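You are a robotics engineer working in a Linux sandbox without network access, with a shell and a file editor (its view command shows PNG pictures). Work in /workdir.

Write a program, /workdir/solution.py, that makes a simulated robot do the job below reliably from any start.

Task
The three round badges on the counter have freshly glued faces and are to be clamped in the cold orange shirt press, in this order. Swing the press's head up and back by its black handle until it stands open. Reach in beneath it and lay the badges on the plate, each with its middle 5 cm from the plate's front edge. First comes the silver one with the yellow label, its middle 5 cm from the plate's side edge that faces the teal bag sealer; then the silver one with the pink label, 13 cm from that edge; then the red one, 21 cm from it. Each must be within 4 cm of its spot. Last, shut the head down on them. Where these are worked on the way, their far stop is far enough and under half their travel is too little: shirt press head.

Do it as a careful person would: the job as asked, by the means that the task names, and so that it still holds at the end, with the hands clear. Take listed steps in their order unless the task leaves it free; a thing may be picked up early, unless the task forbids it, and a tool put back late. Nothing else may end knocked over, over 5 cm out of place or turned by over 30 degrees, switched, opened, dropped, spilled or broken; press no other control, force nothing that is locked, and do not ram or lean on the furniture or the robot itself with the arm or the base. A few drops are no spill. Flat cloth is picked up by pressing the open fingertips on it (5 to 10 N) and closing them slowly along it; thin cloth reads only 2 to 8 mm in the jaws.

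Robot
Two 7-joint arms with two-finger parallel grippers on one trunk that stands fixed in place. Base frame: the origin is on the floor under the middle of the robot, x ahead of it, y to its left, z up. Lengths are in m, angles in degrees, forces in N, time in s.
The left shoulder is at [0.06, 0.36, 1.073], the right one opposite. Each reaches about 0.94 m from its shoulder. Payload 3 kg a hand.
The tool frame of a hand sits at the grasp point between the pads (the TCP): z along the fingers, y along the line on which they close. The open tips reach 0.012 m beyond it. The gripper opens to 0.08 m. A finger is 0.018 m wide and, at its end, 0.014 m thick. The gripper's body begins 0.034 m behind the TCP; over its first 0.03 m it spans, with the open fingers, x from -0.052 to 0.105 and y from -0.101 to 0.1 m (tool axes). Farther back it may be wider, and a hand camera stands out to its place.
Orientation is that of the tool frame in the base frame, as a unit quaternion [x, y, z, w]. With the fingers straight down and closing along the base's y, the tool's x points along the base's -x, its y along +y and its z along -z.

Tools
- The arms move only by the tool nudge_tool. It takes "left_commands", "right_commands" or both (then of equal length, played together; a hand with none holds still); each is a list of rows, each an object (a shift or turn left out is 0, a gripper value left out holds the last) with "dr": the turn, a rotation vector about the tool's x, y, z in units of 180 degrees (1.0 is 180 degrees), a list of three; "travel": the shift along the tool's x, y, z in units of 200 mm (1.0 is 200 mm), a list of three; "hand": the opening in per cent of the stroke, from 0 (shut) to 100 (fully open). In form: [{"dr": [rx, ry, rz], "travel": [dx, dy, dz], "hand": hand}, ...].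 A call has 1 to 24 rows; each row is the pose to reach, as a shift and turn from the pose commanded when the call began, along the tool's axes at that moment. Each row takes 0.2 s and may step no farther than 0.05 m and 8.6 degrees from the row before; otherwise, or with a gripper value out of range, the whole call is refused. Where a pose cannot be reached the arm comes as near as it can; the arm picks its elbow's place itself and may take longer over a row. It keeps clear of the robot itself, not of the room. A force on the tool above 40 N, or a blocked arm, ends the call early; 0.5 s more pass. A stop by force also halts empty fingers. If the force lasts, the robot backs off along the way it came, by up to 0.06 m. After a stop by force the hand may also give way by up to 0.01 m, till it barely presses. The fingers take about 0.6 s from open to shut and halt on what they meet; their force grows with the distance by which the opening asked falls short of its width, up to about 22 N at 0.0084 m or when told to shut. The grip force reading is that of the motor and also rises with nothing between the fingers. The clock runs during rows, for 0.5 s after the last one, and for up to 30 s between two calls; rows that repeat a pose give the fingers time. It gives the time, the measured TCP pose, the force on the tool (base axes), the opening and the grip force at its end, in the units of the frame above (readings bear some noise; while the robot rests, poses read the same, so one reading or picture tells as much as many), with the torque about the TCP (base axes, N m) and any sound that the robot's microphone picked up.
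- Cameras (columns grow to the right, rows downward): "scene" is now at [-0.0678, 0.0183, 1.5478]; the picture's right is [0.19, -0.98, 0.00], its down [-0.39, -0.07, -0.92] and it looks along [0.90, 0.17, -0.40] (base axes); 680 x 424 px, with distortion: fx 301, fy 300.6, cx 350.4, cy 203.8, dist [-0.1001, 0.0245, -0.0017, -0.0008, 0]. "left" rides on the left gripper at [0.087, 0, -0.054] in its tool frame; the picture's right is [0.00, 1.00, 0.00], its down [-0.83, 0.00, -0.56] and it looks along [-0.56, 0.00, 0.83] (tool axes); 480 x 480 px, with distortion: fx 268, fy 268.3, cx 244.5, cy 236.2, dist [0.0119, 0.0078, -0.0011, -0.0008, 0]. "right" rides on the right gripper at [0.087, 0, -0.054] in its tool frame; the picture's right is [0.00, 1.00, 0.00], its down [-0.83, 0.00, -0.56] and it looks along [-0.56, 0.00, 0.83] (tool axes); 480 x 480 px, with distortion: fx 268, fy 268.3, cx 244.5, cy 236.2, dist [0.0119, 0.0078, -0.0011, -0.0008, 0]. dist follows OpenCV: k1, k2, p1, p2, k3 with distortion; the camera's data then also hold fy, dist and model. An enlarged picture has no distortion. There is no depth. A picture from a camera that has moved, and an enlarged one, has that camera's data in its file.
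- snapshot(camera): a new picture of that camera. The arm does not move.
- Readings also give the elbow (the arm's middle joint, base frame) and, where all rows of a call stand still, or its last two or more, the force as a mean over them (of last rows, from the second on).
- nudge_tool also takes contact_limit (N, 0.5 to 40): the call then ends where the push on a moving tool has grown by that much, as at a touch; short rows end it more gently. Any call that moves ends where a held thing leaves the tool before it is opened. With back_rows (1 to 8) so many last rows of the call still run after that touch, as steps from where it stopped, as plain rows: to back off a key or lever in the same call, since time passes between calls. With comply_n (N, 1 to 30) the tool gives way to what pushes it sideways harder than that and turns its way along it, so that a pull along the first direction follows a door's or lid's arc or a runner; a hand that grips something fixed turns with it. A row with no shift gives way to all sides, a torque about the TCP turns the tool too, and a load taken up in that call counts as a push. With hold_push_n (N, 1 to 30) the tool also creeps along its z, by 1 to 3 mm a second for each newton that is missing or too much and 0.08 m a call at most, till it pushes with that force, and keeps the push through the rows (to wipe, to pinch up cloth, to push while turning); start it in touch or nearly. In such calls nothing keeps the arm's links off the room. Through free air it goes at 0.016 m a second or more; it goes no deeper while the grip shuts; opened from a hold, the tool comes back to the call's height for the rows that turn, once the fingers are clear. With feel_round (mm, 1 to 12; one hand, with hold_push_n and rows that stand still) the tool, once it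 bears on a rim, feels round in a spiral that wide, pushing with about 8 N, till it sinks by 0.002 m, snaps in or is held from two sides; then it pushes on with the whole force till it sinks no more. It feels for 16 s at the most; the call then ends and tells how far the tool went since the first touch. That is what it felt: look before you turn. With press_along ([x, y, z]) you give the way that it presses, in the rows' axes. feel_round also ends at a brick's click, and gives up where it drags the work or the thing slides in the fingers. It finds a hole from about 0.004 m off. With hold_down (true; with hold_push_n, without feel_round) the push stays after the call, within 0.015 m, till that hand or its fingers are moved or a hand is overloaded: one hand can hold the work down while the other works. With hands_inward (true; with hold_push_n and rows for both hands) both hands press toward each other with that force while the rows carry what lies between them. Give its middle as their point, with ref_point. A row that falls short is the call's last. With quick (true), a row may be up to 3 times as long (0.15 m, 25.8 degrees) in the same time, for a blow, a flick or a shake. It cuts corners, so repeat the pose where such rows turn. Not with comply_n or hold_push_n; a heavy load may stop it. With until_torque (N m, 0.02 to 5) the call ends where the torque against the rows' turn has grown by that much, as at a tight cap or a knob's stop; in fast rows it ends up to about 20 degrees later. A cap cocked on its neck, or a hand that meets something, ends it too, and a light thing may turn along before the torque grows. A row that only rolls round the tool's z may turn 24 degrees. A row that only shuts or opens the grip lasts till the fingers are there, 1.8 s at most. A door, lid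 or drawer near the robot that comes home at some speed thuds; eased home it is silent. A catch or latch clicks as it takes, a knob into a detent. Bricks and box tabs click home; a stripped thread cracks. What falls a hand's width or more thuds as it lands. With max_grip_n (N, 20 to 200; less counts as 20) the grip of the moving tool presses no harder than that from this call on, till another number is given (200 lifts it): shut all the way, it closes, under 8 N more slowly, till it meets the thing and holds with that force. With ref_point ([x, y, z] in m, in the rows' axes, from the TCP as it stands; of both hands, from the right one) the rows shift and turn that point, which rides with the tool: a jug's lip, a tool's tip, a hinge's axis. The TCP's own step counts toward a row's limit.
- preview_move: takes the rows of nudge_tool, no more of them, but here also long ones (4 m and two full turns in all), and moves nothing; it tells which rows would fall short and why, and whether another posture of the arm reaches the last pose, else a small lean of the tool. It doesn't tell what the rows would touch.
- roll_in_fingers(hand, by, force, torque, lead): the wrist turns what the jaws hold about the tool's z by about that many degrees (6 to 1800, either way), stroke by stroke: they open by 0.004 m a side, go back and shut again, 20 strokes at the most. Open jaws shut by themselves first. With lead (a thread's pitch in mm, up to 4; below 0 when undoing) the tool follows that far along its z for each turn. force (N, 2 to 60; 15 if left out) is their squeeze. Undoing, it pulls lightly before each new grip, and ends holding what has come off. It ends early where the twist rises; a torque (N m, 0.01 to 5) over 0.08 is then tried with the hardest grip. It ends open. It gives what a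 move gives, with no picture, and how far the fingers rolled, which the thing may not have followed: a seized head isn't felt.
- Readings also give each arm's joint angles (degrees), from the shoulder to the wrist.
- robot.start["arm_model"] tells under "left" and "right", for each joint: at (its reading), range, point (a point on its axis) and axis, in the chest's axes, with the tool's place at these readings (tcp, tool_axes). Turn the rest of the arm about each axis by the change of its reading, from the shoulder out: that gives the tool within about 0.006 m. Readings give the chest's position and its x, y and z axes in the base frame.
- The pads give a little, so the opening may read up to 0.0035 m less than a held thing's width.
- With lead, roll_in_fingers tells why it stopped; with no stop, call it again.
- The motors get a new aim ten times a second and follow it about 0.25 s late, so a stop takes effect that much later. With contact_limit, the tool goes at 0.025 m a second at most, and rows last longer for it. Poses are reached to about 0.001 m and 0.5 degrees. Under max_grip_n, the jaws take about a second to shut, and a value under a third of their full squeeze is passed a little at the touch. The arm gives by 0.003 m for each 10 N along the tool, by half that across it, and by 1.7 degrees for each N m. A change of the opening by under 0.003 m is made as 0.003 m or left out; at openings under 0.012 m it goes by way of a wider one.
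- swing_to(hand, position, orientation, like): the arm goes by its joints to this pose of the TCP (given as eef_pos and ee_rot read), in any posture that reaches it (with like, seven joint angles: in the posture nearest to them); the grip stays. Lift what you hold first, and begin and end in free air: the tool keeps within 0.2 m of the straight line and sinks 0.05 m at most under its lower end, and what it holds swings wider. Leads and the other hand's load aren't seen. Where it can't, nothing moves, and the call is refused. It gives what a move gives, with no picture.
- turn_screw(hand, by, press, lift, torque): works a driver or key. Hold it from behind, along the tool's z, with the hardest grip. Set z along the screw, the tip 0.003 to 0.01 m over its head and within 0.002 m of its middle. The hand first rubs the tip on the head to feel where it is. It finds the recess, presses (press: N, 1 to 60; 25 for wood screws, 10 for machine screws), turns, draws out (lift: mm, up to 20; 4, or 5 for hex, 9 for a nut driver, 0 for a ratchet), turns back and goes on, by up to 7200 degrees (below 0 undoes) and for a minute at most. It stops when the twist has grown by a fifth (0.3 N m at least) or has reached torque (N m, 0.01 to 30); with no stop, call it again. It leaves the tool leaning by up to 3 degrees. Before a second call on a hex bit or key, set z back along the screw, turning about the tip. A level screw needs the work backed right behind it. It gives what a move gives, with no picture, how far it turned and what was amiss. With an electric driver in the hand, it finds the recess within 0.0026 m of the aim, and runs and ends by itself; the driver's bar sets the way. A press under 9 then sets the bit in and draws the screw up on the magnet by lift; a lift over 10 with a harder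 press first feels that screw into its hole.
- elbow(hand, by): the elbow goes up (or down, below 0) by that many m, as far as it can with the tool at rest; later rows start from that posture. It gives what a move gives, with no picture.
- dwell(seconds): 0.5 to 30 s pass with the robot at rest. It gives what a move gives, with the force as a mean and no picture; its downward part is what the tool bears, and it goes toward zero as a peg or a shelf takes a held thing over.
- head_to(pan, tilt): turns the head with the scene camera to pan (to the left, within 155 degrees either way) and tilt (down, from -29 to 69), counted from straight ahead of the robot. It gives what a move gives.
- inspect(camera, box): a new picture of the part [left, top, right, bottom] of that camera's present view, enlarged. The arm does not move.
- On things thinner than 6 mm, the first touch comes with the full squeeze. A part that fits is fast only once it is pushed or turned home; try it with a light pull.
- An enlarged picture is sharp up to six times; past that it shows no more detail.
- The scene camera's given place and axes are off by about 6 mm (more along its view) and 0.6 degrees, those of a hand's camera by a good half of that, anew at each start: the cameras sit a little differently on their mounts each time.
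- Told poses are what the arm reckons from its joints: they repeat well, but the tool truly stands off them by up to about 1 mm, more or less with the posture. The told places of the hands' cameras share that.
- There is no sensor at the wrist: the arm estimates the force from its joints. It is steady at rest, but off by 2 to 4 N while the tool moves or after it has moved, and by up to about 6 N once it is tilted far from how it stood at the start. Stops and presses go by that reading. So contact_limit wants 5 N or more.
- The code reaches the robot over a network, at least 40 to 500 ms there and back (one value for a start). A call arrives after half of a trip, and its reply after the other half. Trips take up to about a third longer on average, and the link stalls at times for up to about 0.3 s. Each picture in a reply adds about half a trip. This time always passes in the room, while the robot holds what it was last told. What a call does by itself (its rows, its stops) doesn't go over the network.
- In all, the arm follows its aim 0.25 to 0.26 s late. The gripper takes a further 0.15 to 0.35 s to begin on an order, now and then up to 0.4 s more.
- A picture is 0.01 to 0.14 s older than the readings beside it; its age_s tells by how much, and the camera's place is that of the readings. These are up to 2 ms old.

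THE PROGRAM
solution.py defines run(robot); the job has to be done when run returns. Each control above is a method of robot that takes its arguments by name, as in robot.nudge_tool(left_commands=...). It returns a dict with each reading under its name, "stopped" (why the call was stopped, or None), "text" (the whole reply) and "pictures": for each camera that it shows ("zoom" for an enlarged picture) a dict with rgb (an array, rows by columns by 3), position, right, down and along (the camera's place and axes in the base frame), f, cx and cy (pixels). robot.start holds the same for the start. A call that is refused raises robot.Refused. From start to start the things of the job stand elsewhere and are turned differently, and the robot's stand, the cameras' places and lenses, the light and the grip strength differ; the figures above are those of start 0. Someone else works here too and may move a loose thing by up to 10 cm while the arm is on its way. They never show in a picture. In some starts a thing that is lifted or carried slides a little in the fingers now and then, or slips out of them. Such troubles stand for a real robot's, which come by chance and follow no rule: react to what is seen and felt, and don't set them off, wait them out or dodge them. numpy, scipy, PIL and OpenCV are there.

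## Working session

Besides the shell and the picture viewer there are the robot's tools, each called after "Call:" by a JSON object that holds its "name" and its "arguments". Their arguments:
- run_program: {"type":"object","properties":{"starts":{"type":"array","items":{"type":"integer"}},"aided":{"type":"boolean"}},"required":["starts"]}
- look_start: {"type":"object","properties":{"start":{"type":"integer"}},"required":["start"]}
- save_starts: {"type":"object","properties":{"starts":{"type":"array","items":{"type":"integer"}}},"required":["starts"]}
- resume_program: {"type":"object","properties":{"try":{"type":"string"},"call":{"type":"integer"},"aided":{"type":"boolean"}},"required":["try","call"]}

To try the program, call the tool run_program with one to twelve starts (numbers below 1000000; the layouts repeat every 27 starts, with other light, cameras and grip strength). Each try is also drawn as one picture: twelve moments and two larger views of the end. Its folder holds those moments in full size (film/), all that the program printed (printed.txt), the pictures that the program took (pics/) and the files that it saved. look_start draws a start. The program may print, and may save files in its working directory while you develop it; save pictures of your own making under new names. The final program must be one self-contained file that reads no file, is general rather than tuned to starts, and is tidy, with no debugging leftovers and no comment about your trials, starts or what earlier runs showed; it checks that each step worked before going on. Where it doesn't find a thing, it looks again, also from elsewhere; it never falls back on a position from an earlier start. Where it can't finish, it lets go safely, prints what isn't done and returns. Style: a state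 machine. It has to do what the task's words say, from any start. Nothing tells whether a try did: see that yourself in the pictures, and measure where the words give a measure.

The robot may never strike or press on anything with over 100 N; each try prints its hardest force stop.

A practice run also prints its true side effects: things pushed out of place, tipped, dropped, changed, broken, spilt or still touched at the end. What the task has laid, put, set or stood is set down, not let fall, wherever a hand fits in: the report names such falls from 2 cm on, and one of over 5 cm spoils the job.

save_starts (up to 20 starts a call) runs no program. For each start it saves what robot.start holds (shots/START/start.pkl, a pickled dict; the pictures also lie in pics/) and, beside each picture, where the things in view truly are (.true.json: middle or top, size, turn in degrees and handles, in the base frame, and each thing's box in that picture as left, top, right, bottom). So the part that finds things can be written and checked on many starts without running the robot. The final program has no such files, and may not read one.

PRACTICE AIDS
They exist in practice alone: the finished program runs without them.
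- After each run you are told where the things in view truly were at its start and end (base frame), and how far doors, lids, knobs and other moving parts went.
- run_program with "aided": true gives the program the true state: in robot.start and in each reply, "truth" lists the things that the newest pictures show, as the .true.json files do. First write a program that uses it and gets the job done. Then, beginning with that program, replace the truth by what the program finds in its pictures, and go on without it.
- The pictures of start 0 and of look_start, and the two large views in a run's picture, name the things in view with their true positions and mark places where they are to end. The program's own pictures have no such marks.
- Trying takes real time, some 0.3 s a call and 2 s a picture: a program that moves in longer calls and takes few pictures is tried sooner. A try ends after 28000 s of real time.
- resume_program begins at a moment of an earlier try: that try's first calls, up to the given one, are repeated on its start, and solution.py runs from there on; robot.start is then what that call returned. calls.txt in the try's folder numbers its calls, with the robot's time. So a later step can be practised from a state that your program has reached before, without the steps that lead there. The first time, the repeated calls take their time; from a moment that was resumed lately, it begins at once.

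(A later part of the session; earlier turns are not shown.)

Call:
{"name": "run_program", "arguments": {"starts": [1000,1001,1002,1003,1004,1005,1006,1007,1008,1009,1010,1011]}}

```text
start 1000: the program ran to its end; ended at 209 s after 130 calls; force stops 22, the hardest at 46 N; side effects: none; picture: runs/024_start1000/film.png
truly, at the start (base frame, m): shirt press head middle [0.762, -0.185, 0.979], turned to -0.0 degrees (shut 0.0, open 55.0); badge blank middle [0.736, 0.493, 0.883], turned 82.0 degrees; shirt press platen top [0.748, -0.185, 0.955], turned -90.0 degrees; badge blank middle [0.646, 0.263, 0.883], turned 85.0 degrees; pin badge middle [0.616, 0.558, 0.883], turned -14.0 degrees
truly, at the end (base frame, m): shirt press head middle [0.762, -0.185, 0.982], turned to 0.7 degrees (shut 0.0, open 55.0); badge blank middle [0.623, -0.046, 0.958], turned 37.0 degrees; shirt press platen top [0.748, -0.185, 0.955], turned -90.0 degrees; badge blank middle [0.617, -0.123, 0.958], turned 26.0 degrees; pin badge middle [0.614, -0.205, 0.958], turned -97.0 degrees
truly, parts that move: shirt press head turns from 0 (shut) to 55 (open) degrees: -0 at the start, -0 to 55 on the way, 0.7 at the end; shirt press heat knob turns from 0 (shut) to 120 (open) degrees: 0 at the start, 0 to 0 on the way, 0 at the end; shirt press power switch turns from -7 (shut) to 7 (open) degrees: -7 at the start, -7 to -7 on the way, -7 at the end; bag sealer power switch turns from -7 (shut) to 7 (open) degrees: -7 at the start, -7 to -7 on the way, -7 at the end; bag sealer timer knob turns from 0 (shut) to 270 (open) degrees: -0 at the start, -0 to -0 on the way, -0 at the end; badge press lever turns from 0 (shut) to 53 (open) degrees: -0 at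 the start, -0 to -0 on the way, -0 at the end; bag sealer bar turns from 0 (shut) to 20 (open) degrees: -0 at the start, -0 to -0 on the way, -0 at the end; packing counter first bay top drawer slides from 0 (shut) to 381 (open) mm: 0 at the start, 0 to 0 on the way, 0 at the end
The three badges are clamped in the press.

start 1001: the program ran to its end; ended at 211 s after 117 calls; force stops 14, the hardest at 44 N; side effects: none; picture: runs/024_start1001/film.png
truly, at the start (base frame, m): shirt press head middle [0.762, -0.285, 0.979], turned to -0.0 degrees (shut 0.0, open 55.0); badge blank middle [0.695, 0.002, 0.883], turned 55.0 degrees; shirt press platen top [0.748, -0.285, 0.955], turned -90.0 degrees; badge blank middle [0.696, 0.16, 0.883], turned 73.0 degrees; pin badge middle [0.575, 0.276, 0.883], turned 40.0 degrees
truly, at the end (base frame, m): shirt press head middle [0.762, -0.285, 0.982], turned to 0.7 degrees (shut 0.0, open 55.0); badge blank middle [0.613, -0.143, 0.958], turned 136.0 degrees; shirt press platen top [0.748, -0.285, 0.955], turned -90.0 degrees; badge blank middle [0.615, -0.221, 0.958], turned 95.0 degrees; pin badge middle [0.613, -0.302, 0.958], turned 45.0 degrees
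truly, parts that move: shirt press head turns from 0 (shut) to 55 (open) degrees: -0 at the start, -0 to 55 on the way, 0.7 at the end; shirt press heat knob turns from 0 (shut) to 120 (open) degrees: 0 at the start, 0 to 0 on the way, 0 at the end; shirt press power switch turns from -7 (shut) to 7 (open) degrees: -7 at the start, -7 to -7 on the way, -7 at the end; bag sealer timer knob turns from 0 (shut) to 270 (open) degrees: -0 at the start, -0 to -0 on the way, -0 at the end; bag sealer power switch turns from -7 (shut) to 7 (open) degrees: -7 at the start, -7 to -7 on the way, -7 at the end; bag sealer bar turns from 0 (shut) to 20 (open) degrees: -0 at the start, -0 to -0 on the way, -0 at the end; badge press lever turns from 0 (shut) to 53 (open) degrees: -0 at the start, -0 to -0 on the way, -0 at the end
The three badges are clamped in the press.

start 1002: the program ran to its end; ended at 221 s after 141 calls; force stops 22, the hardest at 47 N; side effects: none; picture: runs/024_start1002/film.png
truly, at the start (base frame, m): shirt press head middle [0.762, -0.185, 0.979], turned to -0.0 degrees (shut 0.0, open 55.0); badge blank middle [0.611, 0.296, 0.883], turned 68.0 degrees; badge blank middle [0.562, 0.44, 0.883], turned -36.0 degrees; pin badge middle [0.58, 0.55, 0.883], turned 0.0 degrees
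truly, at the end (base frame, m): shirt press head middle [0.762, -0.185, 0.982], turned to 0.7 degrees (shut 0.0, open 55.0); badge blank middle [0.615, -0.043, 0.958], turned 38.0 degrees; shirt press platen top [0.748, -0.185, 0.955], turned -90.0 degrees; badge blank middle [0.616, -0.123, 0.958], turned -125.0 degrees; pin badge middle [0.618, -0.205, 0.958], turned -96.0 degrees
truly, parts that move: shirt press head turns from 0 (shut) to 55 (open) degrees: -0 at the start, -0 to 55 on the way, 0.7 at the end; shirt press heat knob turns from 0 (shut) to 120 (open) degrees: 0 at the start, 0 to 0 on the way, 0 at the end; shirt press power switch turns from -7 (shut) to 7 (open) degrees: -7 at the start, -7 to -7 on the way, -7 at the end; bag sealer timer knob turns from 0 (shut) to 270 (open) degrees: -0 at the start, -0 to -0 on the way, -0 at the end; bag sealer power switch turns from -7 (shut) to 7 (open) degrees: -7 at the start, -7 to -7 on the way, -7 at the end; bag sealer bar turns from 0 (shut) to 20 (open) degrees: -0 at the start, -0 to -0 on the way, -0 at the end; badge press lever turns from 0 (shut) to 53 (open) degrees: -0 at the start, -0 to -0 on the way, -0 at the end; kitchen scale tare button slides from 0 (shut) to 2 (open) mm: -0 at the start, -0 to -0 on the way, -0 at the end
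The red badge slipped out of the fingers.
The three badges are clamped in the press.

start 1003: the program ran to its end; ended at 217 s after 115 calls; force stops 7, the hardest at 46 N; side effects: none; picture: runs/024_start1003/film.png
truly, at the start (base frame, m): shirt press head middle [0.762, -0.185, 0.979], turned to -0.0 degrees (shut 0.0, open 55.0); badge blank middle [0.591, 0.282, 0.883], turned -165.0 degrees; shirt press platen top [0.748, -0.185, 0.955], turned -90.0 degrees; badge blank middle [0.748, 0.366, 0.883], turned -58.0 degrees; pin badge middle [0.568, 0.406, 0.883], turned -175.0 degrees
truly, at the end (base frame, m): shirt press head middle [0.762, -0.185, 0.982], turned to 0.7 degrees (shut 0.0, open 55.0); badge blank middle [0.616, -0.044, 0.958], turned 168.0 degrees; shirt press platen top [0.748, -0.185, 0.955], turned -90.0 degrees; badge blank middle [0.617, -0.126, 0.958], turned -119.0 degrees; pin badge middle [0.617, -0.205, 0.958], turned 70.0 degrees
truly, parts that move: shirt press head turns from 0 (shut) to 55 (open) degrees: -0 at the start, -0 to 55 on the way, 0.7 at the end; shirt press heat knob turns from 0 (shut) to 120 (open) degrees: 0 at the start, 0 to 0 on the way, 0 at the end; shirt press power switch turns from -7 (shut) to 7 (open) degrees: -7 at the start, -7 to -7 on the way, -7 at the end; bag sealer timer knob turns from 0 (shut) to 270 (open) degrees: -0 at the start, -0 to -0 on the way, -0 at the end; bag sealer power switch turns from -7 (shut) to 7 (open) degrees: -7 at the start, -7 to -7 on the way, -7 at the end; bag sealer bar turns from 0 (shut) to 20 (open) degrees: -0 at the start, -0 to -0 on the way, -0 at the end; badge press lever turns from 0 (shut) to 53 (open) degrees: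 -0 at the start, -0 to -0 on the way, -0 at the end
The three badges are clamped in the press.

start 1004: the program ran to its end; ended at 296 s after 151 calls; force stops 15, the hardest at 46 N; side effects: none; picture: runs/024_start1004/film.png
truly, at the start (base frame, m): shirt press head middle [0.762, -0.185, 0.979], turned to -0.0 degrees (shut 0.0, open 55.0); badge blank middle [0.544, 0.211, 0.883], turned -146.0 degrees; badge blank middle [0.751, 0.195, 0.883], turned -177.0 degrees; pin badge middle [0.583, 0.427, 0.883], turned -57.0 degrees
truly, at the end (base frame, m): shirt press head middle [0.762, -0.185, 0.982], turned to 0.7 degrees (shut 0.0, open 55.0); badge blank middle [0.617, -0.045, 0.958], turned -166.0 degrees; shirt press platen top [0.748, -0.185, 0.955], turned -90.0 degrees; badge blank middle [0.617, -0.129, 0.958], turned 126.0 degrees; pin badge middle [0.617, -0.21, 0.958], turned -125.0 degrees
truly, parts that move: shirt press head turns from 0 (shut) to 55 (open) degrees: -0 at the start, -0 to 55 on the way, 0.7 at the end; shirt press heat knob turns from 0 (shut) to 120 (open) degrees: 0 at the start, 0 to 0 on the way, 0 at the end; shirt press power switch turns from -7 (shut) to 7 (open) degrees: -7 at the start, -7 to -7 on the way, -7 at the end; bag sealer timer knob turns from 0 (shut) to 270 (open) degrees: -0 at the start, -0 to -0 on the way, -0 at the end; bag sealer power switch turns from -7 (shut) to 7 (open) degrees: -7 at the start, -7 to -7 on the way, -7 at the end; bag sealer bar turns from 0 (shut) to 20 (open) degrees: -0 at the start, -0 to -0 on the way, -0 at the end; badge press lever turns from 0 (shut) to 53 (open) degrees: -0 at the start, -0 to -0 on the way, -0 at the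 end
The pink badge slipped out of the fingers.
The pink badge slipped out of the fingers.
The three badges are clamped in the press.

start 1005: the program ran to its end; ended at 217 s after 135 calls; force stops 19, the hardest at 46 N; side effects: none; picture: runs/024_start1005/film.png
truly, at the start (base frame, m): shirt press head middle [0.762, -0.185, 0.979], turned to -0.0 degrees (shut 0.0, open 55.0); badge blank middle [0.677, 0.346, 0.883], turned 68.0 degrees; badge blank middle [0.546, 0.373, 0.883], turned -100.0 degrees; pin badge middle [0.562, 0.458, 0.883], turned -100.0 degrees
truly, at the end (base frame, m): shirt press head middle [0.762, -0.185, 0.982], turned to 0.7 degrees (shut 0.0, open 55.0); badge blank middle [0.615, -0.045, 0.958], turned 36.0 degrees; shirt press platen top [0.748, -0.185, 0.955], turned -90.0 degrees; badge blank middle [0.616, -0.125, 0.958], turned 168.0 degrees; pin badge middle [0.616, -0.206, 0.958], turned 174.0 degrees
truly, parts that move: shirt press head turns from 0 (shut) to 55 (open) degrees: -0 at the start, -0 to 55 on the way, 0.7 at the end; shirt press heat knob turns from 0 (shut) to 120 (open) degrees: 0 at the start, 0 to 0 on the way, 0 at the end; shirt press power switch turns from -7 (shut) to 7 (open) degrees: -7 at the start, -7 to -7 on the way, -7 at the end; bag sealer timer knob turns from 0 (shut) to 270 (open) degrees: -0 at the start, -0 to -0 on the way, -0 at the end; bag sealer power switch turns from -7 (shut) to 7 (open) degrees: -7 at the start, -7 to -7 on the way, -7 at the end; bag sealer bar turns from 0 (shut) to 20 (open) degrees: -0 at the start, -0 to -0 on the way, -0 at the end; badge press lever turns from 0 (shut) to 53 (open) degrees: -0 at the start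, -0 to -0 on the way, -0 at the end
The yellow badge slipped out of the fingers.
The three badges are clamped in the press.

start 1006: the program ran to its end; ended at 228 s after 123 calls; force stops 20, the hardest at 49 N; side effects: none; picture: runs/024_start1006/film.png
truly, at the start (base frame, m): shirt press head middle [0.762, -0.185, 0.979], turned to -0.0 degrees (shut 0.0, open 55.0); badge blank middle [0.693, 0.22, 0.883], turned 33.0 degrees; badge blank middle [0.784, 0.389, 0.883], turned -58.0 degrees; pin badge middle [0.601, 0.435, 0.883], turned -62.0 degrees
truly, at the end (base frame, m): shirt press head middle [0.762, -0.185, 0.982], turned to 0.7 degrees (shut 0.0, open 55.0); badge blank middle [0.616, -0.045, 0.958], turned 9.0 degrees; shirt press platen top [0.748, -0.185, 0.955], turned -90.0 degrees; badge blank middle [0.616, -0.127, 0.958], turned -121.0 degrees; pin badge middle [0.614, -0.206, 0.958], turned -134.0 degrees
truly, parts that move: shirt press head turns from 0 (shut) to 55 (open) degrees: -0 at the start, -0 to 55 on the way, 0.7 at the end; shirt press heat knob turns from 0 (shut) to 120 (open) degrees: 0 at the start, 0 to 0 on the way, 0 at the end; shirt press power switch turns from -7 (shut) to 7 (open) degrees: -7 at the start, -7 to -7 on the way, -7 at the end; bag sealer timer knob turns from 0 (shut) to 270 (open) degrees: -0 at the start, -0 to -0 on the way, -0 at the end; bag sealer power switch turns from -7 (shut) to 7 (open) degrees: -7 at the start, -7 to -7 on the way, -7 at the end; bag sealer bar turns from 0 (shut) to 20 (open) degrees: -0 at the start, -0 to -0 on the way, -0 at the end; badge press lever turns from 0 (shut) to 53 (open) degrees: -0 at the start, -0 to -0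 on the way, -0 at the end
The three badges are clamped in the press.

start 1007: the program ran to its end; ended at 210 s after 121 calls; force stops 10, the hardest at 46 N; side effects: none; picture: runs/024_start1007/film.png
truly, at the start (base frame, m): shirt press head middle [0.762, -0.235, 0.979], turned to -0.0 degrees (shut 0.0, open 55.0); badge blank middle [0.673, 0.309, 0.883], turned -81.0 degrees; badge blank middle [0.764, 0.149, 0.883], turned -41.0 degrees; pin badge middle [0.582, 0.328, 0.883], turned -31.0 degrees
truly, at the end (base frame, m): shirt press head middle [0.762, -0.235, 0.982], turned to 0.7 degrees (shut 0.0, open 55.0); badge blank middle [0.616, -0.098, 0.958], turned -91.0 degrees; shirt press platen top [0.748, -0.235, 0.955], turned -90.0 degrees; badge blank middle [0.615, -0.178, 0.958], turned -88.0 degrees; pin badge middle [0.618, -0.262, 0.958], turned -95.0 degrees
truly, parts that move: shirt press head turns from 0 (shut) to 55 (open) degrees: -0 at the start, -0 to 55 on the way, 0.7 at the end; shirt press heat knob turns from 0 (shut) to 120 (open) degrees: 0 at the start, 0 to 0 on the way, 0 at the end; shirt press power switch turns from -7 (shut) to 7 (open) degrees: -7 at the start, -7 to -7 on the way, -7 at the end; bag sealer timer knob turns from 0 (shut) to 270 (open) degrees: -0 at the start, -0 to -0 on the way, -0 at the end; bag sealer power switch turns from -7 (shut) to 7 (open) degrees: -7 at the start, -7 to -7 on the way, -7 at the end; bag sealer bar turns from 0 (shut) to 20 (open) degrees: -0 at the start, -0 to -0 on the way, -0 at the end; badge press lever turns from 0 (shut) to 53 (open) degrees: -0 at the start, -0 to -0 on the way, -0 at the end
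The three badges are clamped in the press.

start 1008: the program ran to its end; ended at 208 s after 124 calls; force stops 18, the hardest at 46 N; side effects: none; picture: runs/024_start1008/film.png
truly, at the start (base frame, m): shirt press head middle [0.762, -0.185, 0.979], turned to -0.0 degrees (shut 0.0, open 55.0); badge blank middle [0.604, 0.239, 0.883], turned -148.0 degrees; shirt press platen top [0.748, -0.185, 0.955], turned -90.0 degrees; badge blank middle [0.71, 0.255, 0.883], turned 161.0 degrees; pin badge middle [0.567, 0.454, 0.883], turned 150.0 degrees
truly, at the end (base frame, m): shirt press head middle [0.762, -0.185, 0.982], turned to 0.7 degrees (shut 0.0, open 55.0); badge blank middle [0.614, -0.046, 0.958], turned -167.0 degrees; shirt press platen top [0.748, -0.185, 0.955], turned -90.0 degrees; badge blank middle [0.616, -0.128, 0.958], turned 109.0 degrees; pin badge middle [0.617, -0.209, 0.958], turned 80.0 degrees
truly, parts that move: shirt press head turns from 0 (shut) to 55 (open) degrees: -0 at the start, -0 to 55 on the way, 0.7 at the end; shirt press heat knob turns from 0 (shut) to 120 (open) degrees: 0 at the start, 0 to 0 on the way, 0 at the end; shirt press power switch turns from -7 (shut) to 7 (open) degrees: -7 at the start, -7 to -7 on the way, -7 at the end; bag sealer timer knob turns from 0 (shut) to 270 (open) degrees: -0 at the start, -0 to -0 on the way, -0 at the end; bag sealer power switch turns from -7 (shut) to 7 (open) degrees: -7 at the start, -7 to -7 on the way, -7 at the end; bag sealer bar turns from 0 (shut) to 20 (open) degrees: -0 at the start, -0 to -0 on the way, -0 at the end; badge press lever turns from 0 (shut) to 53 (open) degrees: -0 at the start, -0 to -0 on the way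, -0 at the end
The three badges are clamped in the press.

start 1009: the program ran to its end; ended at 223 s after 123 calls; force stops 22, the hardest at 46 N; side effects: none; picture: runs/024_start1009/film.png
truly, at the start (base frame, m): shirt press head middle [0.762, -0.185, 0.979], turned to -0.0 degrees (shut 0.0, open 55.0); badge blank middle [0.675, 0.21, 0.883], turned 125.0 degrees; shirt press platen top [0.748, -0.185, 0.955], turned -90.0 degrees; badge blank middle [0.554, 0.343, 0.883], turned 157.0 degrees; pin badge middle [0.583, 0.459, 0.883], turned -148.0 degrees
truly, at the end (base frame, m): shirt press head middle [0.762, -0.185, 0.982], turned to 0.7 degrees (shut 0.0, open 55.0); badge blank middle [0.615, -0.048, 0.958], turned 102.0 degrees; shirt press platen top [0.748, -0.185, 0.955], turned -90.0 degrees; badge blank middle [0.614, -0.128, 0.958], turned 87.0 degrees; pin badge middle [0.615, -0.211, 0.958], turned 140.0 degrees
truly, parts that move: shirt press head turns from 0 (shut) to 55 (open) degrees: -0 at the start, -0 to 55 on the way, 0.7 at the end; shirt press heat knob turns from 0 (shut) to 120 (open) degrees: 0 at the start, 0 to 0 on the way, 0 at the end; shirt press power switch turns from -7 (shut) to 7 (open) degrees: -7 at the start, -7 to -7 on the way, -7 at the end; bag sealer timer knob turns from 0 (shut) to 270 (open) degrees: -0 at the start, -0 to -0 on the way, -0 at the end; bag sealer power switch turns from -7 (shut) to 7 (open) degrees: -7 at the start, -7 to -7 on the way, -7 at the end; bag sealer bar turns from 0 (shut) to 20 (open) degrees: -0 at the start, -0 to -0 on the way, -0 at the end; badge press lever turns from 0 (shut) to 53 (open) degrees: -0 at the start, -0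 to -0 on the way, -0 at the end
The three badges are clamped in the press.

start 1010: the program ran to its end; ended at 222 s after 128 calls; force stops 18, the hardest at 47 N; side effects: none; picture: runs/024_start1010/film.png
truly, at the start (base frame, m): shirt press head middle [0.762, -0.185, 0.979], turned to -0.0 degrees (shut 0.0, open 55.0); badge blank middle [0.744, 0.429, 0.883], turned -17.0 degrees; badge blank middle [0.733, 0.258, 0.883], turned -144.0 degrees; pin badge middle [0.624, 0.436, 0.883], turned -176.0 degrees
truly, at the end (base frame, m): shirt press head middle [0.762, -0.185, 0.982], turned to 0.7 degrees (shut 0.0, open 55.0); badge blank middle [0.616, -0.046, 0.958], turned -59.0 degrees; shirt press platen top [0.748, -0.185, 0.955], turned -90.0 degrees; badge blank middle [0.615, -0.127, 0.958], turned 163.0 degrees; pin badge middle [0.613, -0.205, 0.958], turned 117.0 degrees
truly, parts that move: shirt press head turns from 0 (shut) to 55 (open) degrees: -0 at the start, -0 to 55 on the way, 0.7 at the end; shirt press heat knob turns from 0 (shut) to 120 (open) degrees: 0 at the start, 0 to 0 on the way, 0 at the end; shirt press power switch turns from -7 (shut) to 7 (open) degrees: -7 at the start, -7 to -7 on the way, -7 at the end; bag sealer timer knob turns from 0 (shut) to 270 (open) degrees: -0 at the start, -0 to -0 on the way, -0 at the end; bag sealer power switch turns from -7 (shut) to 7 (open) degrees: -7 at the start, -7 to -7 on the way, -7 at the end; bag sealer bar turns from 0 (shut) to 20 (open) degrees: -0 at the start, -0 to -0 on the way, -0 at the end; badge press lever turns from 0 (shut) to 53 (open) degrees: -0 at the start, -0 to -0 on the way, -0 at the end
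The three badges are clamped in the press.

start 1011: the program ran to its end; ended at 231 s after 125 calls; force stops 23, the hardest at 47 N; side effects: none; picture: runs/024_start1011/film.png
truly, at the start (base frame, m): shirt press head middle [0.373, -0.705, 0.979], turned to -0.0 degrees (shut 0.0, open 55.0); badge blank middle [0.676, -0.075, 0.883], turned 134.0 degrees; shirt press platen top [0.363, -0.695, 0.955], turned -135.0 degrees; badge blank middle [0.697, -0.174, 0.883], turned -28.0 degrees; pin badge middle [0.807, -0.085, 0.883], turned 102.0 degrees
truly, at the end (base frame, m): shirt press head middle [0.373, -0.705, 0.982], turned to 0.7 degrees (shut 0.0, open 55.0); badge blank middle [0.365, -0.504, 0.958], turned 124.0 degrees; shirt press platen top [0.363, -0.695, 0.955], turned -135.0 degrees; badge blank middle [0.309, -0.561, 0.958], turned -17.0 degrees; pin badge middle [0.251, -0.615, 0.958], turned -22.0 degrees
truly, parts that move: shirt press head turns from 0 (shut) to 55 (open) degrees: -0 at the start, -0 to 55 on the way, 0.7 at the end; shirt press heat knob turns from 0 (shut) to 120 (open) degrees: 0 at the start, 0 to 0 on the way, 0 at the end; shirt press power switch turns from -7 (shut) to 7 (open) degrees: -7 at the start, -7 to -7 on the way, -7 at the end; bag sealer power switch turns from -7 (shut) to 7 (open) degrees: -7 at the start, -7 to -7 on the way, -7 at the end; bag sealer timer knob turns from 0 (shut) to 270 (open) degrees: -0 at the start, -0 to -0 on the way, -0 at the end; badge press lever turns from 0 (shut) to 53 (open) degrees: -0 at the start, -0 to -0 on the way, -0 at the end; bag sealer bar turns from 0 (shut) to 20 (open) degrees: -0 at the start, -0 to -0 on the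 way, -0 at the end; packing counter first bay top drawer slides from 0 (shut) to 381 (open) mm: 0 at the start, 0 to 0 on the way, 0 at the end
The three badges are clamped in the press.
```

```bash
cd /workdir && md5sum solution.py && wc -l solution.py && ls runs | tail -15 && ls runs/024_start1011
```

```text
a65eabaf972685d7083b844acf1a70ce  solution.py
1141 solution.py
023_start164
023_start170
023_start174
024_start1000
024_start1001
024_start1002
024_start1003
024_start1004
024_start1005
024_start1006
024_start1007
024_start1008
024_start1009
024_start1010
024_start1011
calls.txt
film
film.png
pics
printed.txt
solution.py
```

View /workdir/runs/024_start1011/film.png

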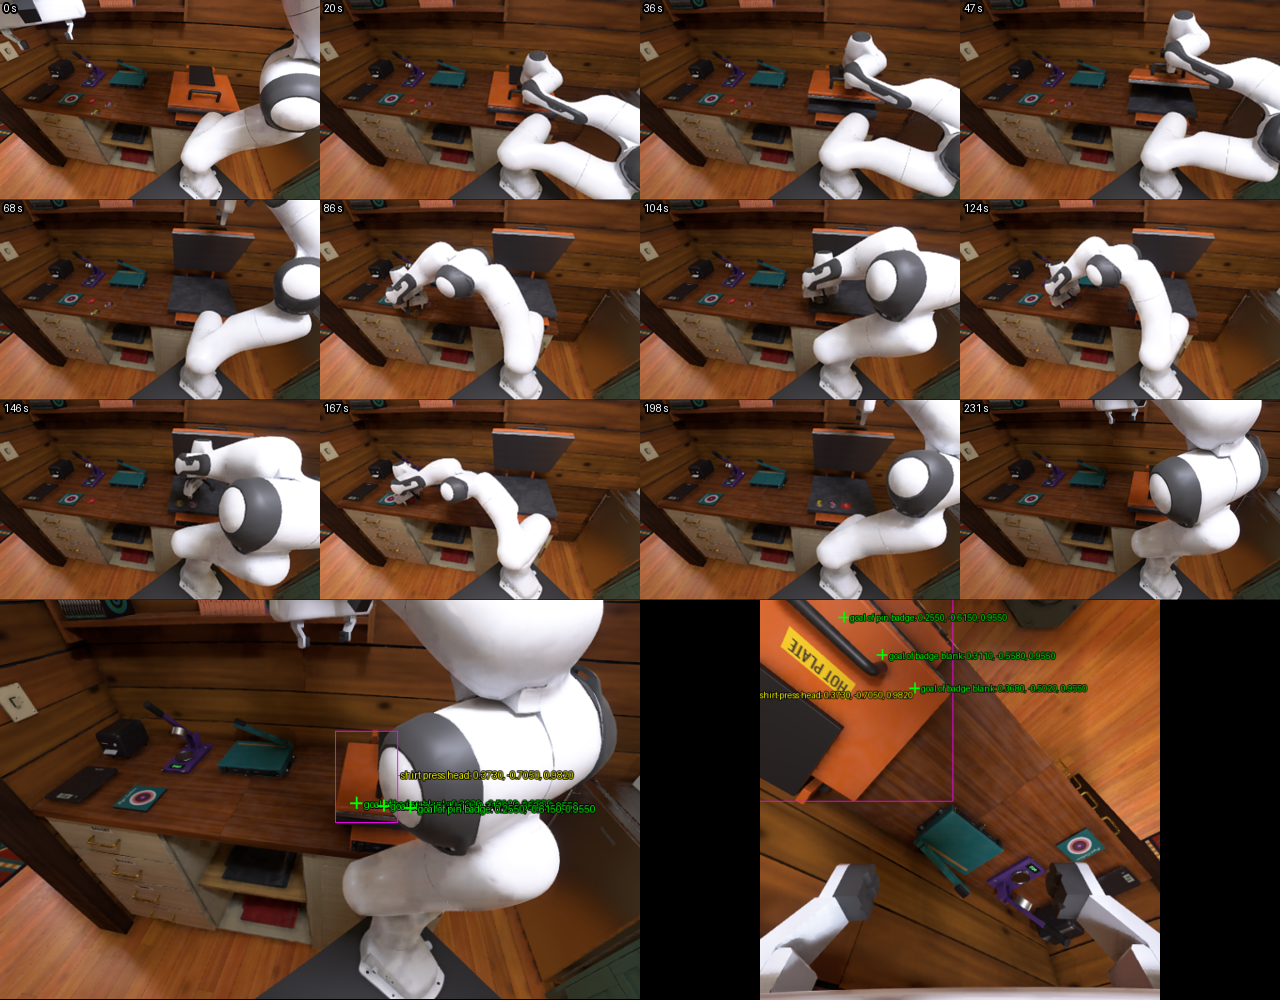

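Call:
{"name": "run_program", "arguments": {"starts": [1012,1013,1014,1015,1016,1017,1018,1019,1020,1021,1022,1023]}}

```text
start 1012: the program ran to its end; ended at 192 s after 120 calls; force stops 15, the hardest at 48 N; side effects: none; picture: runs/025_start1012/film.png
truly, at the start (base frame, m): shirt press head middle [0.762, -0.235, 0.979], turned to -0.0 degrees (shut 0.0, open 55.0); badge blank middle [0.57, 0.187, 0.883], turned 141.0 degrees; shirt press platen top [0.748, -0.235, 0.955], turned -90.0 degrees; badge blank middle [0.671, 0.107, 0.883], turned -118.0 degrees; pin badge middle [0.58, 0.26, 0.883], turned 0.0 degrees
truly, at the end (base frame, m): shirt press head middle [0.762, -0.235, 0.982], turned to 0.7 degrees (shut 0.0, open 55.0); badge blank middle [0.615, -0.093, 0.958], turned 99.0 degrees; shirt press platen top [0.748, -0.235, 0.955], turned -90.0 degrees; badge blank middle [0.615, -0.171, 0.958], turned -96.0 degrees; pin badge middle [0.614, -0.253, 0.958], turned 6.0 degrees
truly, parts that move: shirt press head turns from 0 (shut) to 55 (open) degrees: -0 at the start, -0 to 55 on the way, 0.7 at the end; shirt press heat knob turns from 0 (shut) to 120 (open) degrees: 0 at the start, 0 to 0 on the way, 0 at the end; shirt press power switch turns from -7 (shut) to 7 (open) degrees: -7 at the start, -7 to -7 on the way, -7 at the end; bag sealer timer knob turns from 0 (shut) to 270 (open) degrees: -0 at the start, -0 to -0 on the way, -0 at the end; bag sealer power switch turns from -7 (shut) to 7 (open) degrees: -7 at the start, -7 to -7 on the way, -7 at the end; bag sealer bar turns from 0 (shut) to 20 (open) degrees: -0 at the start, -0 to -0 on the way, -0 at the end
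The three badges are clamped in the press.

start 1013: the program ran to its end; ended at 239 s after 153 calls; force stops 16, the hardest at 45 N; side effects: none; picture: runs/025_start1013/film.png
truly, at the start (base frame, m): shirt press head middle [0.762, -0.185, 0.979], turned to -0.0 degrees (shut 0.0, open 55.0); badge blank middle [0.735, 0.233, 0.883], turned -30.0 degrees; shirt press platen top [0.748, -0.185, 0.955], turned -90.0 degrees; badge blank middle [0.587, 0.309, 0.883], turned -152.0 degrees; pin badge middle [0.563, 0.41, 0.883], turned 154.0 degrees
truly, at the end (base frame, m): shirt press head middle [0.762, -0.185, 0.982], turned to 0.7 degrees (shut 0.0, open 55.0); badge blank middle [0.62, -0.049, 0.958], turned -61.0 degrees; shirt press platen top [0.748, -0.185, 0.955], turned -90.0 degrees; badge blank middle [0.617, -0.128, 0.958], turned 154.0 degrees; pin badge middle [0.617, -0.208, 0.958], turned 84.0 degrees
truly, parts that move: shirt press head turns from 0 (shut) to 55 (open) degrees: -0 at the start, -0 to 55 on the way, 0.7 at the end; shirt press heat knob turns from 0 (shut) to 120 (open) degrees: 0 at the start, 0 to 0 on the way, 0 at the end; shirt press power switch turns from -7 (shut) to 7 (open) degrees: -7 at the start, -7 to -7 on the way, -7 at the end; bag sealer timer knob turns from 0 (shut) to 270 (open) degrees: -0 at the start, -0 to -0 on the way, -0 at the end; bag sealer power switch turns from -7 (shut) to 7 (open) degrees: -7 at the start, -7 to -7 on the way, -7 at the end; bag sealer bar turns from 0 (shut) to 20 (open) degrees: -0 at the start, -0 to -0 on the way, -0 at the end; badge press lever turns from 0 (shut) to 53 (open) degrees: -0 at the start, -0 to -0 on the way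, -0 at the end
The pink badge slipped out of the fingers.
The red badge slipped out of the fingers.
The three badges are clamped in the press.

start 1014: the program ran to its end; ended at 215 s after 121 calls; force stops 19, the hardest at 46 N; side effects: none; picture: runs/025_start1014/film.png
truly, at the start (base frame, m): shirt press head middle [0.762, -0.135, 0.979], turned to -0.0 degrees (shut 0.0, open 55.0); badge blank middle [0.725, 0.296, 0.883], turned -165.0 degrees; shirt press platen top [0.748, -0.135, 0.955], turned -90.0 degrees; badge blank middle [0.736, 0.417, 0.883], turned 164.0 degrees; pin badge middle [0.591, 0.58, 0.883], turned -27.0 degrees
truly, at the end (base frame, m): shirt press head middle [0.762, -0.135, 0.982], turned to 0.7 degrees (shut 0.0, open 55.0); badge blank middle [0.609, 0.006, 0.958], turned -173.0 degrees; shirt press platen top [0.748, -0.135, 0.955], turned -90.0 degrees; badge blank middle [0.616, -0.079, 0.958], turned 105.0 degrees; pin badge middle [0.616, -0.157, 0.958], turned -112.0 degrees
truly, parts that move: shirt press head turns from 0 (shut) to 55 (open) degrees: -0 at the start, -0 to 55 on the way, 0.7 at the end; shirt press heat knob turns from 0 (shut) to 120 (open) degrees: 0 at the start, 0 to 0 on the way, 0 at the end; shirt press power switch turns from -7 (shut) to 7 (open) degrees: -7 at the start, -7 to -7 on the way, -7 at the end; bag sealer timer knob turns from 0 (shut) to 270 (open) degrees: -0 at the start, -0 to -0 on the way, -0 at the end; bag sealer power switch turns from -7 (shut) to 7 (open) degrees: -7 at the start, -7 to -7 on the way, -7 at the end; bag sealer bar turns from 0 (shut) to 20 (open) degrees: -0 at the start, -0 to -0 on the way, -0 at the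 end; badge press lever turns from 0 (shut) to 53 (open) degrees: -0 at the start, -0 to -0 on the way, -0 at the end; packing counter first bay top drawer slides from 0 (shut) to 381 (open) mm: 0 at the start, 0 to 0 on the way, 0 at the end
The three badges are clamped in the press.

start 1015: the program ran to its end; ended at 238 s after 155 calls; force stops 25, the hardest at 46 N; side effects: none; picture: runs/025_start1015/film.png
truly, at the start (base frame, m): shirt press head middle [0.762, -0.135, 0.979], turned to -0.0 degrees (shut 0.0, open 55.0); badge blank middle [0.787, 0.258, 0.883], turned -137.0 degrees; shirt press platen top [0.748, -0.135, 0.955], turned -90.0 degrees; badge blank middle [0.529, 0.454, 0.883], turned 176.0 degrees; pin badge middle [0.605, 0.514, 0.883], turned 85.0 degrees
truly, at the end (base frame, m): shirt press head middle [0.762, -0.135, 0.982], turned to 0.7 degrees (shut 0.0, open 55.0); badge blank middle [0.614, 0.004, 0.958], turned -177.0 degrees; shirt press platen top [0.748, -0.135, 0.955], turned -90.0 degrees; badge blank middle [0.614, -0.077, 0.958], turned 73.0 degrees; pin badge middle [0.611, -0.156, 0.958], turned 12.0 degrees
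truly, parts that move: shirt press head turns from 0 (shut) to 55 (open) degrees: -0 at the start, -0 to 55 on the way, 0.7 at the end; shirt press heat knob turns from 0 (shut) to 120 (open) degrees: 0 at the start, 0 to 0 on the way, 0 at the end; shirt press power switch turns from -7 (shut) to 7 (open) degrees: -7 at the start, -7 to -7 on the way, -7 at the end; bag sealer timer knob turns from 0 (shut) to 270 (open) degrees: -0 at the start, -0 to -0 on the way, -0 at the end; bag sealer bar turns from 0 (shut) to 20 (open) degrees: -0 at the start, -0 to -0 on the way, -0 at the end; bag sealer power switch turns from -7 (shut) to 7 (open) degrees: -7 at the start, -7 to -7 on the way, -7 at the end; badge press lever turns from 0 (shut) to 53 (open) degrees: -0 at the start, -0 to -0 on the way, -0 at the end
The pink badge slipped out of the fingers.
The pink badge slipped out of the fingers.
The three badges are clamped in the press.

start 1016: the program ran to its end; ended at 213 s after 118 calls; force stops 17, the hardest at 47 N; side effects: none; picture: runs/025_start1016/film.png
truly, at the start (base frame, m): shirt press head middle [0.762, -0.185, 0.979], turned to -0.0 degrees (shut 0.0, open 55.0); badge blank middle [0.635, 0.447, 0.883], turned 82.0 degrees; badge blank middle [0.602, 0.147, 0.883], turned 170.0 degrees; pin badge middle [0.576, 0.549, 0.883], turned 77.0 degrees
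truly, at the end (base frame, m): shirt press head middle [0.762, -0.185, 0.982], turned to 0.7 degrees (shut 0.0, open 55.0); badge blank middle [0.612, -0.045, 0.958], turned 36.0 degrees; shirt press platen top [0.748, -0.185, 0.955], turned -90.0 degrees; badge blank middle [0.614, -0.127, 0.958], turned 140.0 degrees; pin badge middle [0.612, -0.206, 0.958], turned -33.0 degrees
truly, parts that move: shirt press head turns from 0 (shut) to 55 (open) degrees: -0 at the start, -0 to 55 on the way, 0.7 at the end; shirt press heat knob turns from 0 (shut) to 120 (open) degrees: 0 at the start, 0 to 0 on the way, 0 at the end; shirt press power switch turns from -7 (shut) to 7 (open) degrees: -7 at the start, -7 to -7 on the way, -7 at the end; bag sealer power switch turns from -7 (shut) to 7 (open) degrees: -7 at the start, -7 to -7 on the way, -7 at the end; bag sealer timer knob turns from 0 (shut) to 270 (open) degrees: -0 at the start, -0 to -0 on the way, -0 at the end; badge press lever turns from 0 (shut) to 53 (open) degrees: -0 at the start, -0 to -0 on the way, -0 at the end; bag sealer bar turns from 0 (shut) to 20 (open) degrees: -0 at the start, -0 to -0 on the way, -0 at the end; kitchen scale tare button slides from 0 (shut) to 2 (open) mm: -0 at the start, -0 to -0 on the way, -0 at the end
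The three badges are clamped in the press.

start 1017: the program ran to its end; ended at 220 s after 121 calls; force stops 14, the hardest at 46 N; side effects: none; picture: runs/025_start1017/film.png
truly, at the start (base frame, m): shirt press head middle [0.762, -0.185, 0.979], turned to -0.0 degrees (shut 0.0, open 55.0); badge blank middle [0.709, 0.082, 0.883], turned 146.0 degrees; shirt press platen top [0.748, -0.185, 0.955], turned -90.0 degrees; badge blank middle [0.742, 0.524, 0.883], turned 8.0 degrees; pin badge middle [0.63, 0.502, 0.883], turned -14.0 degrees
truly, at the end (base frame, m): shirt press head middle [0.762, -0.185, 0.982], turned to 0.7 degrees (shut 0.0, open 55.0); badge blank middle [0.61, -0.045, 0.958], turned 178.0 degrees; shirt press platen top [0.748, -0.185, 0.955], turned -90.0 degrees; badge blank middle [0.613, -0.129, 0.958], turned -60.0 degrees; pin badge middle [0.613, -0.206, 0.958], turned -113.0 degrees
truly, parts that move: shirt press head turns from 0 (shut) to 55 (open) degrees: -0 at the start, -0 to 55 on the way, 0.7 at the end; shirt press heat knob turns from 0 (shut) to 120 (open) degrees: 0 at the start, 0 to 0 on the way, 0 at the end; shirt press power switch turns from -7 (shut) to 7 (open) degrees: -7 at the start, -7 to -7 on the way, -7 at the end; bag sealer timer knob turns from 0 (shut) to 270 (open) degrees: -0 at the start, -0 to -0 on the way, -0 at the end; bag sealer power switch turns from -7 (shut) to 7 (open) degrees: -7 at the start, -7 to -7 on the way, -7 at the end; bag sealer bar turns from 0 (shut) to 20 (open) degrees: -0 at the start, -0 to -0 on the way, -0 at the end; badge press lever turns from 0 (shut) to 53 (open) degrees: -0 at the start, -0 to -0 on the way,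 -0 at the end; packing counter first bay top drawer slides from 0 (shut) to 381 (open) mm: 0 at the start, 0 to 0 on the way, 0 at the end
The three badges are clamped in the press.

start 1018: the program ran to its end; ended at 263 s after 139 calls; force stops 17, the hardest at 46 N; side effects: none; picture: runs/025_start1018/film.png
truly, at the start (base frame, m): shirt press head middle [0.762, -0.185, 0.979], turned to -0.0 degrees (shut 0.0, open 55.0); badge blank middle [0.547, 0.133, 0.883], turned 100.0 degrees; badge blank middle [0.636, 0.224, 0.883], turned 158.0 degrees; pin badge middle [0.571, 0.379, 0.883], turned -21.0 degrees
truly, at the end (base frame, m): shirt press head middle [0.762, -0.185, 0.982], turned to 0.7 degrees (shut 0.0, open 55.0); badge blank middle [0.615, -0.045, 0.958], turned 114.0 degrees; shirt press platen top [0.748, -0.185, 0.955], turned -90.0 degrees; badge blank middle [0.616, -0.123, 0.958], turned 164.0 degrees; pin badge middle [0.617, -0.208, 0.958], turned -97.0 degrees
truly, parts that move: shirt press head turns from 0 (shut) to 55 (open) degrees: -0 at the start, -0 to 55 on the way, 0.7 at the end; shirt press heat knob turns from 0 (shut) to 120 (open) degrees: 0 at the start, 0 to 0 on the way, 0 at the end; shirt press power switch turns from -7 (shut) to 7 (open) degrees: -7 at the start, -7 to -7 on the way, -7 at the end; bag sealer timer knob turns from 0 (shut) to 270 (open) degrees: -0 at the start, -0 to -0 on the way, -0 at the end; bag sealer power switch turns from -7 (shut) to 7 (open) degrees: -7 at the start, -7 to -7 on the way, -7 at the end; bag sealer bar turns from 0 (shut) to 20 (open) degrees: -0 at the start, -0 to -0 on the way, -0 at the end; badge press lever turns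 from 0 (shut) to 53 (open) degrees: -0 at the start, -0 to -0 on the way, -0 at the end
The red badge slipped out of the fingers.
The three badges are clamped in the press.

start 1019: the program ran to its end; ended at 232 s after 132 calls; force stops 24, the hardest at 46 N; side effects: none; picture: runs/025_start1019/film.png
truly, at the start (base frame, m): shirt press head middle [0.762, -0.185, 0.979], turned to -0.0 degrees (shut 0.0, open 55.0); badge blank middle [0.71, 0.287, 0.883], turned 34.0 degrees; shirt press platen top [0.748, -0.185, 0.955], turned -90.0 degrees; badge blank middle [0.583, 0.202, 0.883], turned 27.0 degrees; pin badge middle [0.58, 0.365, 0.883], turned 0.0 degrees
truly, at the end (base frame, m): shirt press head middle [0.762, -0.185, 0.982], turned to 0.7 degrees (shut 0.0, open 55.0); badge blank middle [0.616, -0.047, 0.958], turned -1.0 degrees; shirt press platen top [0.748, -0.185, 0.955], turned -90.0 degrees; badge blank middle [0.616, -0.127, 0.958], turned -82.0 degrees; pin badge middle [0.615, -0.207, 0.958], turned -86.0 degrees
truly, parts that move: shirt press head turns from 0 (shut) to 55 (open) degrees: -0 at the start, -0 to 55 on the way, 0.7 at the end; shirt press heat knob turns from 0 (shut) to 120 (open) degrees: 0 at the start, 0 to 0 on the way, 0 at the end; shirt press power switch turns from -7 (shut) to 7 (open) degrees: -7 at the start, -7 to -7 on the way, -7 at the end; bag sealer timer knob turns from 0 (shut) to 270 (open) degrees: -0 at the start, -0 to -0 on the way, -0 at the end; bag sealer power switch turns from -7 (shut) to 7 (open) degrees: -7 at the start, -7 to -7 on the way, -7 at the end; bag sealer bar turns from 0 (shut) to 20 (open) degrees: -0 at the start, -0 to -0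 on the way, -0 at the end; badge press lever turns from 0 (shut) to 53 (open) degrees: -0 at the start, -0 to -0 on the way, -0 at the end
The three badges are clamped in the press.

start 1020: the program ran to its end; ended at 233 s after 125 calls; force stops 23, the hardest at 48 N; side effects: none; picture: runs/025_start1020/film.png
truly, at the start (base frame, m): shirt press head middle [0.762, -0.185, 0.979], turned to -0.0 degrees (shut 0.0, open 55.0); badge blank middle [0.764, 0.45, 0.883], turned -27.0 degrees; badge blank middle [0.722, 0.584, 0.883], turned 119.0 degrees; pin badge middle [0.593, 0.408, 0.883], turned -18.0 degrees
truly, at the end (base frame, m): shirt press head middle [0.762, -0.185, 0.982], turned to 0.7 degrees (shut 0.0, open 55.0); badge blank middle [0.615, -0.044, 0.958], turned -72.0 degrees; shirt press platen top [0.748, -0.185, 0.955], turned -90.0 degrees; badge blank middle [0.614, -0.123, 0.958], turned 49.0 degrees; pin badge middle [0.612, -0.205, 0.958], turned -79.0 degrees
truly, parts that move: shirt press head turns from 0 (shut) to 55 (open) degrees: -0 at the start, -0 to 55 on the way, 0.7 at the end; shirt press heat knob turns from 0 (shut) to 120 (open) degrees: 0 at the start, 0 to 0 on the way, 0 at the end; shirt press power switch turns from -7 (shut) to 7 (open) degrees: -7 at the start, -7 to -7 on the way, -7 at the end; bag sealer power switch turns from -7 (shut) to 7 (open) degrees: -7 at the start, -7 to -7 on the way, -7 at the end; bag sealer timer knob turns from 0 (shut) to 270 (open) degrees: -0 at the start, -0 to -0 on the way, -0 at the end; bag sealer bar turns from 0 (shut) to 20 (open) degrees: -0 at the start, -0 to -0 on the way, -0 at the end; badge press lever turns from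 0 (shut) to 53 (open) degrees: -0 at the start, -0 to -0 on the way, -0 at the end; kitchen scale tare button slides from 0 (shut) to 2 (open) mm: -0 at the start, -0 to -0 on the way, -0 at the end
The three badges are clamped in the press.

start 1021: the program ran to its end; ended at 215 s after 132 calls; force stops 30, the hardest at 46 N; side effects: none; picture: runs/025_start1021/film.png
truly, at the start (base frame, m): shirt press head middle [0.762, -0.185, 0.979], turned to -0.0 degrees (shut 0.0, open 55.0); badge blank middle [0.607, 0.1, 0.883], turned 15.0 degrees; badge blank middle [0.725, 0.381, 0.883], turned -139.0 degrees; pin badge middle [0.58, 0.37, 0.883], turned 0.0 degrees
truly, at the end (base frame, m): shirt press head middle [0.762, -0.185, 0.982], turned to 0.7 degrees (shut 0.0, open 55.0); badge blank middle [0.614, -0.045, 0.958], turned 103.0 degrees; shirt press platen top [0.748, -0.185, 0.955], turned -90.0 degrees; badge blank middle [0.612, -0.124, 0.958], turned 157.0 degrees; pin badge middle [0.615, -0.206, 0.958], turned -82.0 degrees
truly, parts that move: shirt press head turns from 0 (shut) to 55 (open) degrees: -0 at the start, -0 to 55 on the way, 0.7 at the end; shirt press heat knob turns from 0 (shut) to 120 (open) degrees: 0 at the start, 0 to 0 on the way, 0 at the end; shirt press power switch turns from -7 (shut) to 7 (open) degrees: -7 at the start, -7 to -7 on the way, -7 at the end; bag sealer timer knob turns from 0 (shut) to 270 (open) degrees: -0 at the start, -0 to -0 on the way, -0 at the end; bag sealer power switch turns from -7 (shut) to 7 (open) degrees: -7 at the start, -7 to -7 on the way, -7 at the end; bag sealer bar turns from 0 (shut) to 20 (open) degrees: -0 at the start, -0 to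 -0 on the way, -0 at the end; badge press lever turns from 0 (shut) to 53 (open) degrees: -0 at the start, -0 to -0 on the way, -0 at the end
The three badges are clamped in the press.

start 1022: the program ran to its end; ended at 193 s after 118 calls; force stops 17, the hardest at 49 N; side effects: none; picture: runs/025_start1022/film.png
truly, at the start (base frame, m): shirt press head middle [0.762, -0.185, 0.979], turned to -0.0 degrees (shut 0.0, open 55.0); badge blank middle [0.691, 0.26, 0.883], turned -26.0 degrees; shirt press platen top [0.748, -0.185, 0.955], turned -90.0 degrees; badge blank middle [0.568, 0.247, 0.883], turned -154.0 degrees; pin badge middle [0.565, 0.521, 0.883], turned -110.0 degrees
truly, at the end (base frame, m): shirt press head middle [0.762, -0.185, 0.982], turned to 0.7 degrees (shut 0.0, open 55.0); badge blank middle [0.615, -0.044, 0.958], turned -41.0 degrees; shirt press platen top [0.748, -0.185, 0.955], turned -90.0 degrees; badge blank middle [0.614, -0.122, 0.958], turned 158.0 degrees; pin badge middle [0.613, -0.203, 0.958], turned 171.0 degrees
truly, parts that move: shirt press head turns from 0 (shut) to 55 (open) degrees: -0 at the start, -0 to 55 on the way, 0.7 at the end; shirt press heat knob turns from 0 (shut) to 120 (open) degrees: 0 at the start, 0 to 0 on the way, 0 at the end; shirt press power switch turns from -7 (shut) to 7 (open) degrees: -7 at the start, -7 to -7 on the way, -7 at the end; bag sealer timer knob turns from 0 (shut) to 270 (open) degrees: -0 at the start, -0 to -0 on the way, -0 at the end; bag sealer power switch turns from -7 (shut) to 7 (open) degrees: -7 at the start, -7 to -7 on the way, -7 at the end; bag sealer bar turns from 0 (shut) to 20 (open) degrees: -0 at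 the start, -0 to -0 on the way, -0 at the end; badge press lever turns from 0 (shut) to 53 (open) degrees: -0 at the start, -0 to -0 on the way, -0 at the end; packing counter first bay top drawer slides from 0 (shut) to 381 (open) mm: 0 at the start, 0 to 0 on the way, 0 at the end
The three badges are clamped in the press.

start 1023: the program ran to its end; ended at 198 s after 122 calls; force stops 17, the hardest at 50 N; side effects: none; picture: runs/025_start1023/film.png
truly, at the start (base frame, m): shirt press head middle [0.762, -0.235, 0.979], turned to -0.0 degrees (shut 0.0, open 55.0); badge blank middle [0.666, 0.155, 0.883], turned 60.0 degrees; shirt press platen top [0.748, -0.235, 0.955], turned -90.0 degrees; badge blank middle [0.582, 0.079, 0.883], turned -4.0 degrees; pin badge middle [0.58, 0.287, 0.883], turned 0.0 degrees
truly, at the end (base frame, m): shirt press head middle [0.762, -0.235, 0.982], turned to 0.7 degrees (shut 0.0, open 55.0); badge blank middle [0.613, -0.095, 0.958], turned 45.0 degrees; shirt press platen top [0.748, -0.235, 0.955], turned -90.0 degrees; badge blank middle [0.616, -0.174, 0.958], turned 20.0 degrees; pin badge middle [0.616, -0.253, 0.958], turned 4.0 degrees
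truly, parts that move: shirt press head turns from 0 (shut) to 55 (open) degrees: -0 at the start, -0 to 55 on the way, 0.7 at the end; shirt press heat knob turns from 0 (shut) to 120 (open) degrees: 0 at the start, 0 to 0 on the way, 0 at the end; shirt press power switch turns from -7 (shut) to 7 (open) degrees: -7 at the start, -7 to -7 on the way, -7 at the end; bag sealer timer knob turns from 0 (shut) to 270 (open) degrees: -0 at the start, -0 to -0 on the way, -0 at the end; bag sealer power switch turns from -7 (shut) to 7 (open) degrees: -7 at the start, -7 to -7 on the way, -7 at the end; bag sealer bar turns from 0 (shut) to 20 (open) degrees: -0 at the start, -0 to -0 on the way, -0 at the end
The three badges are clamped in the press.
```

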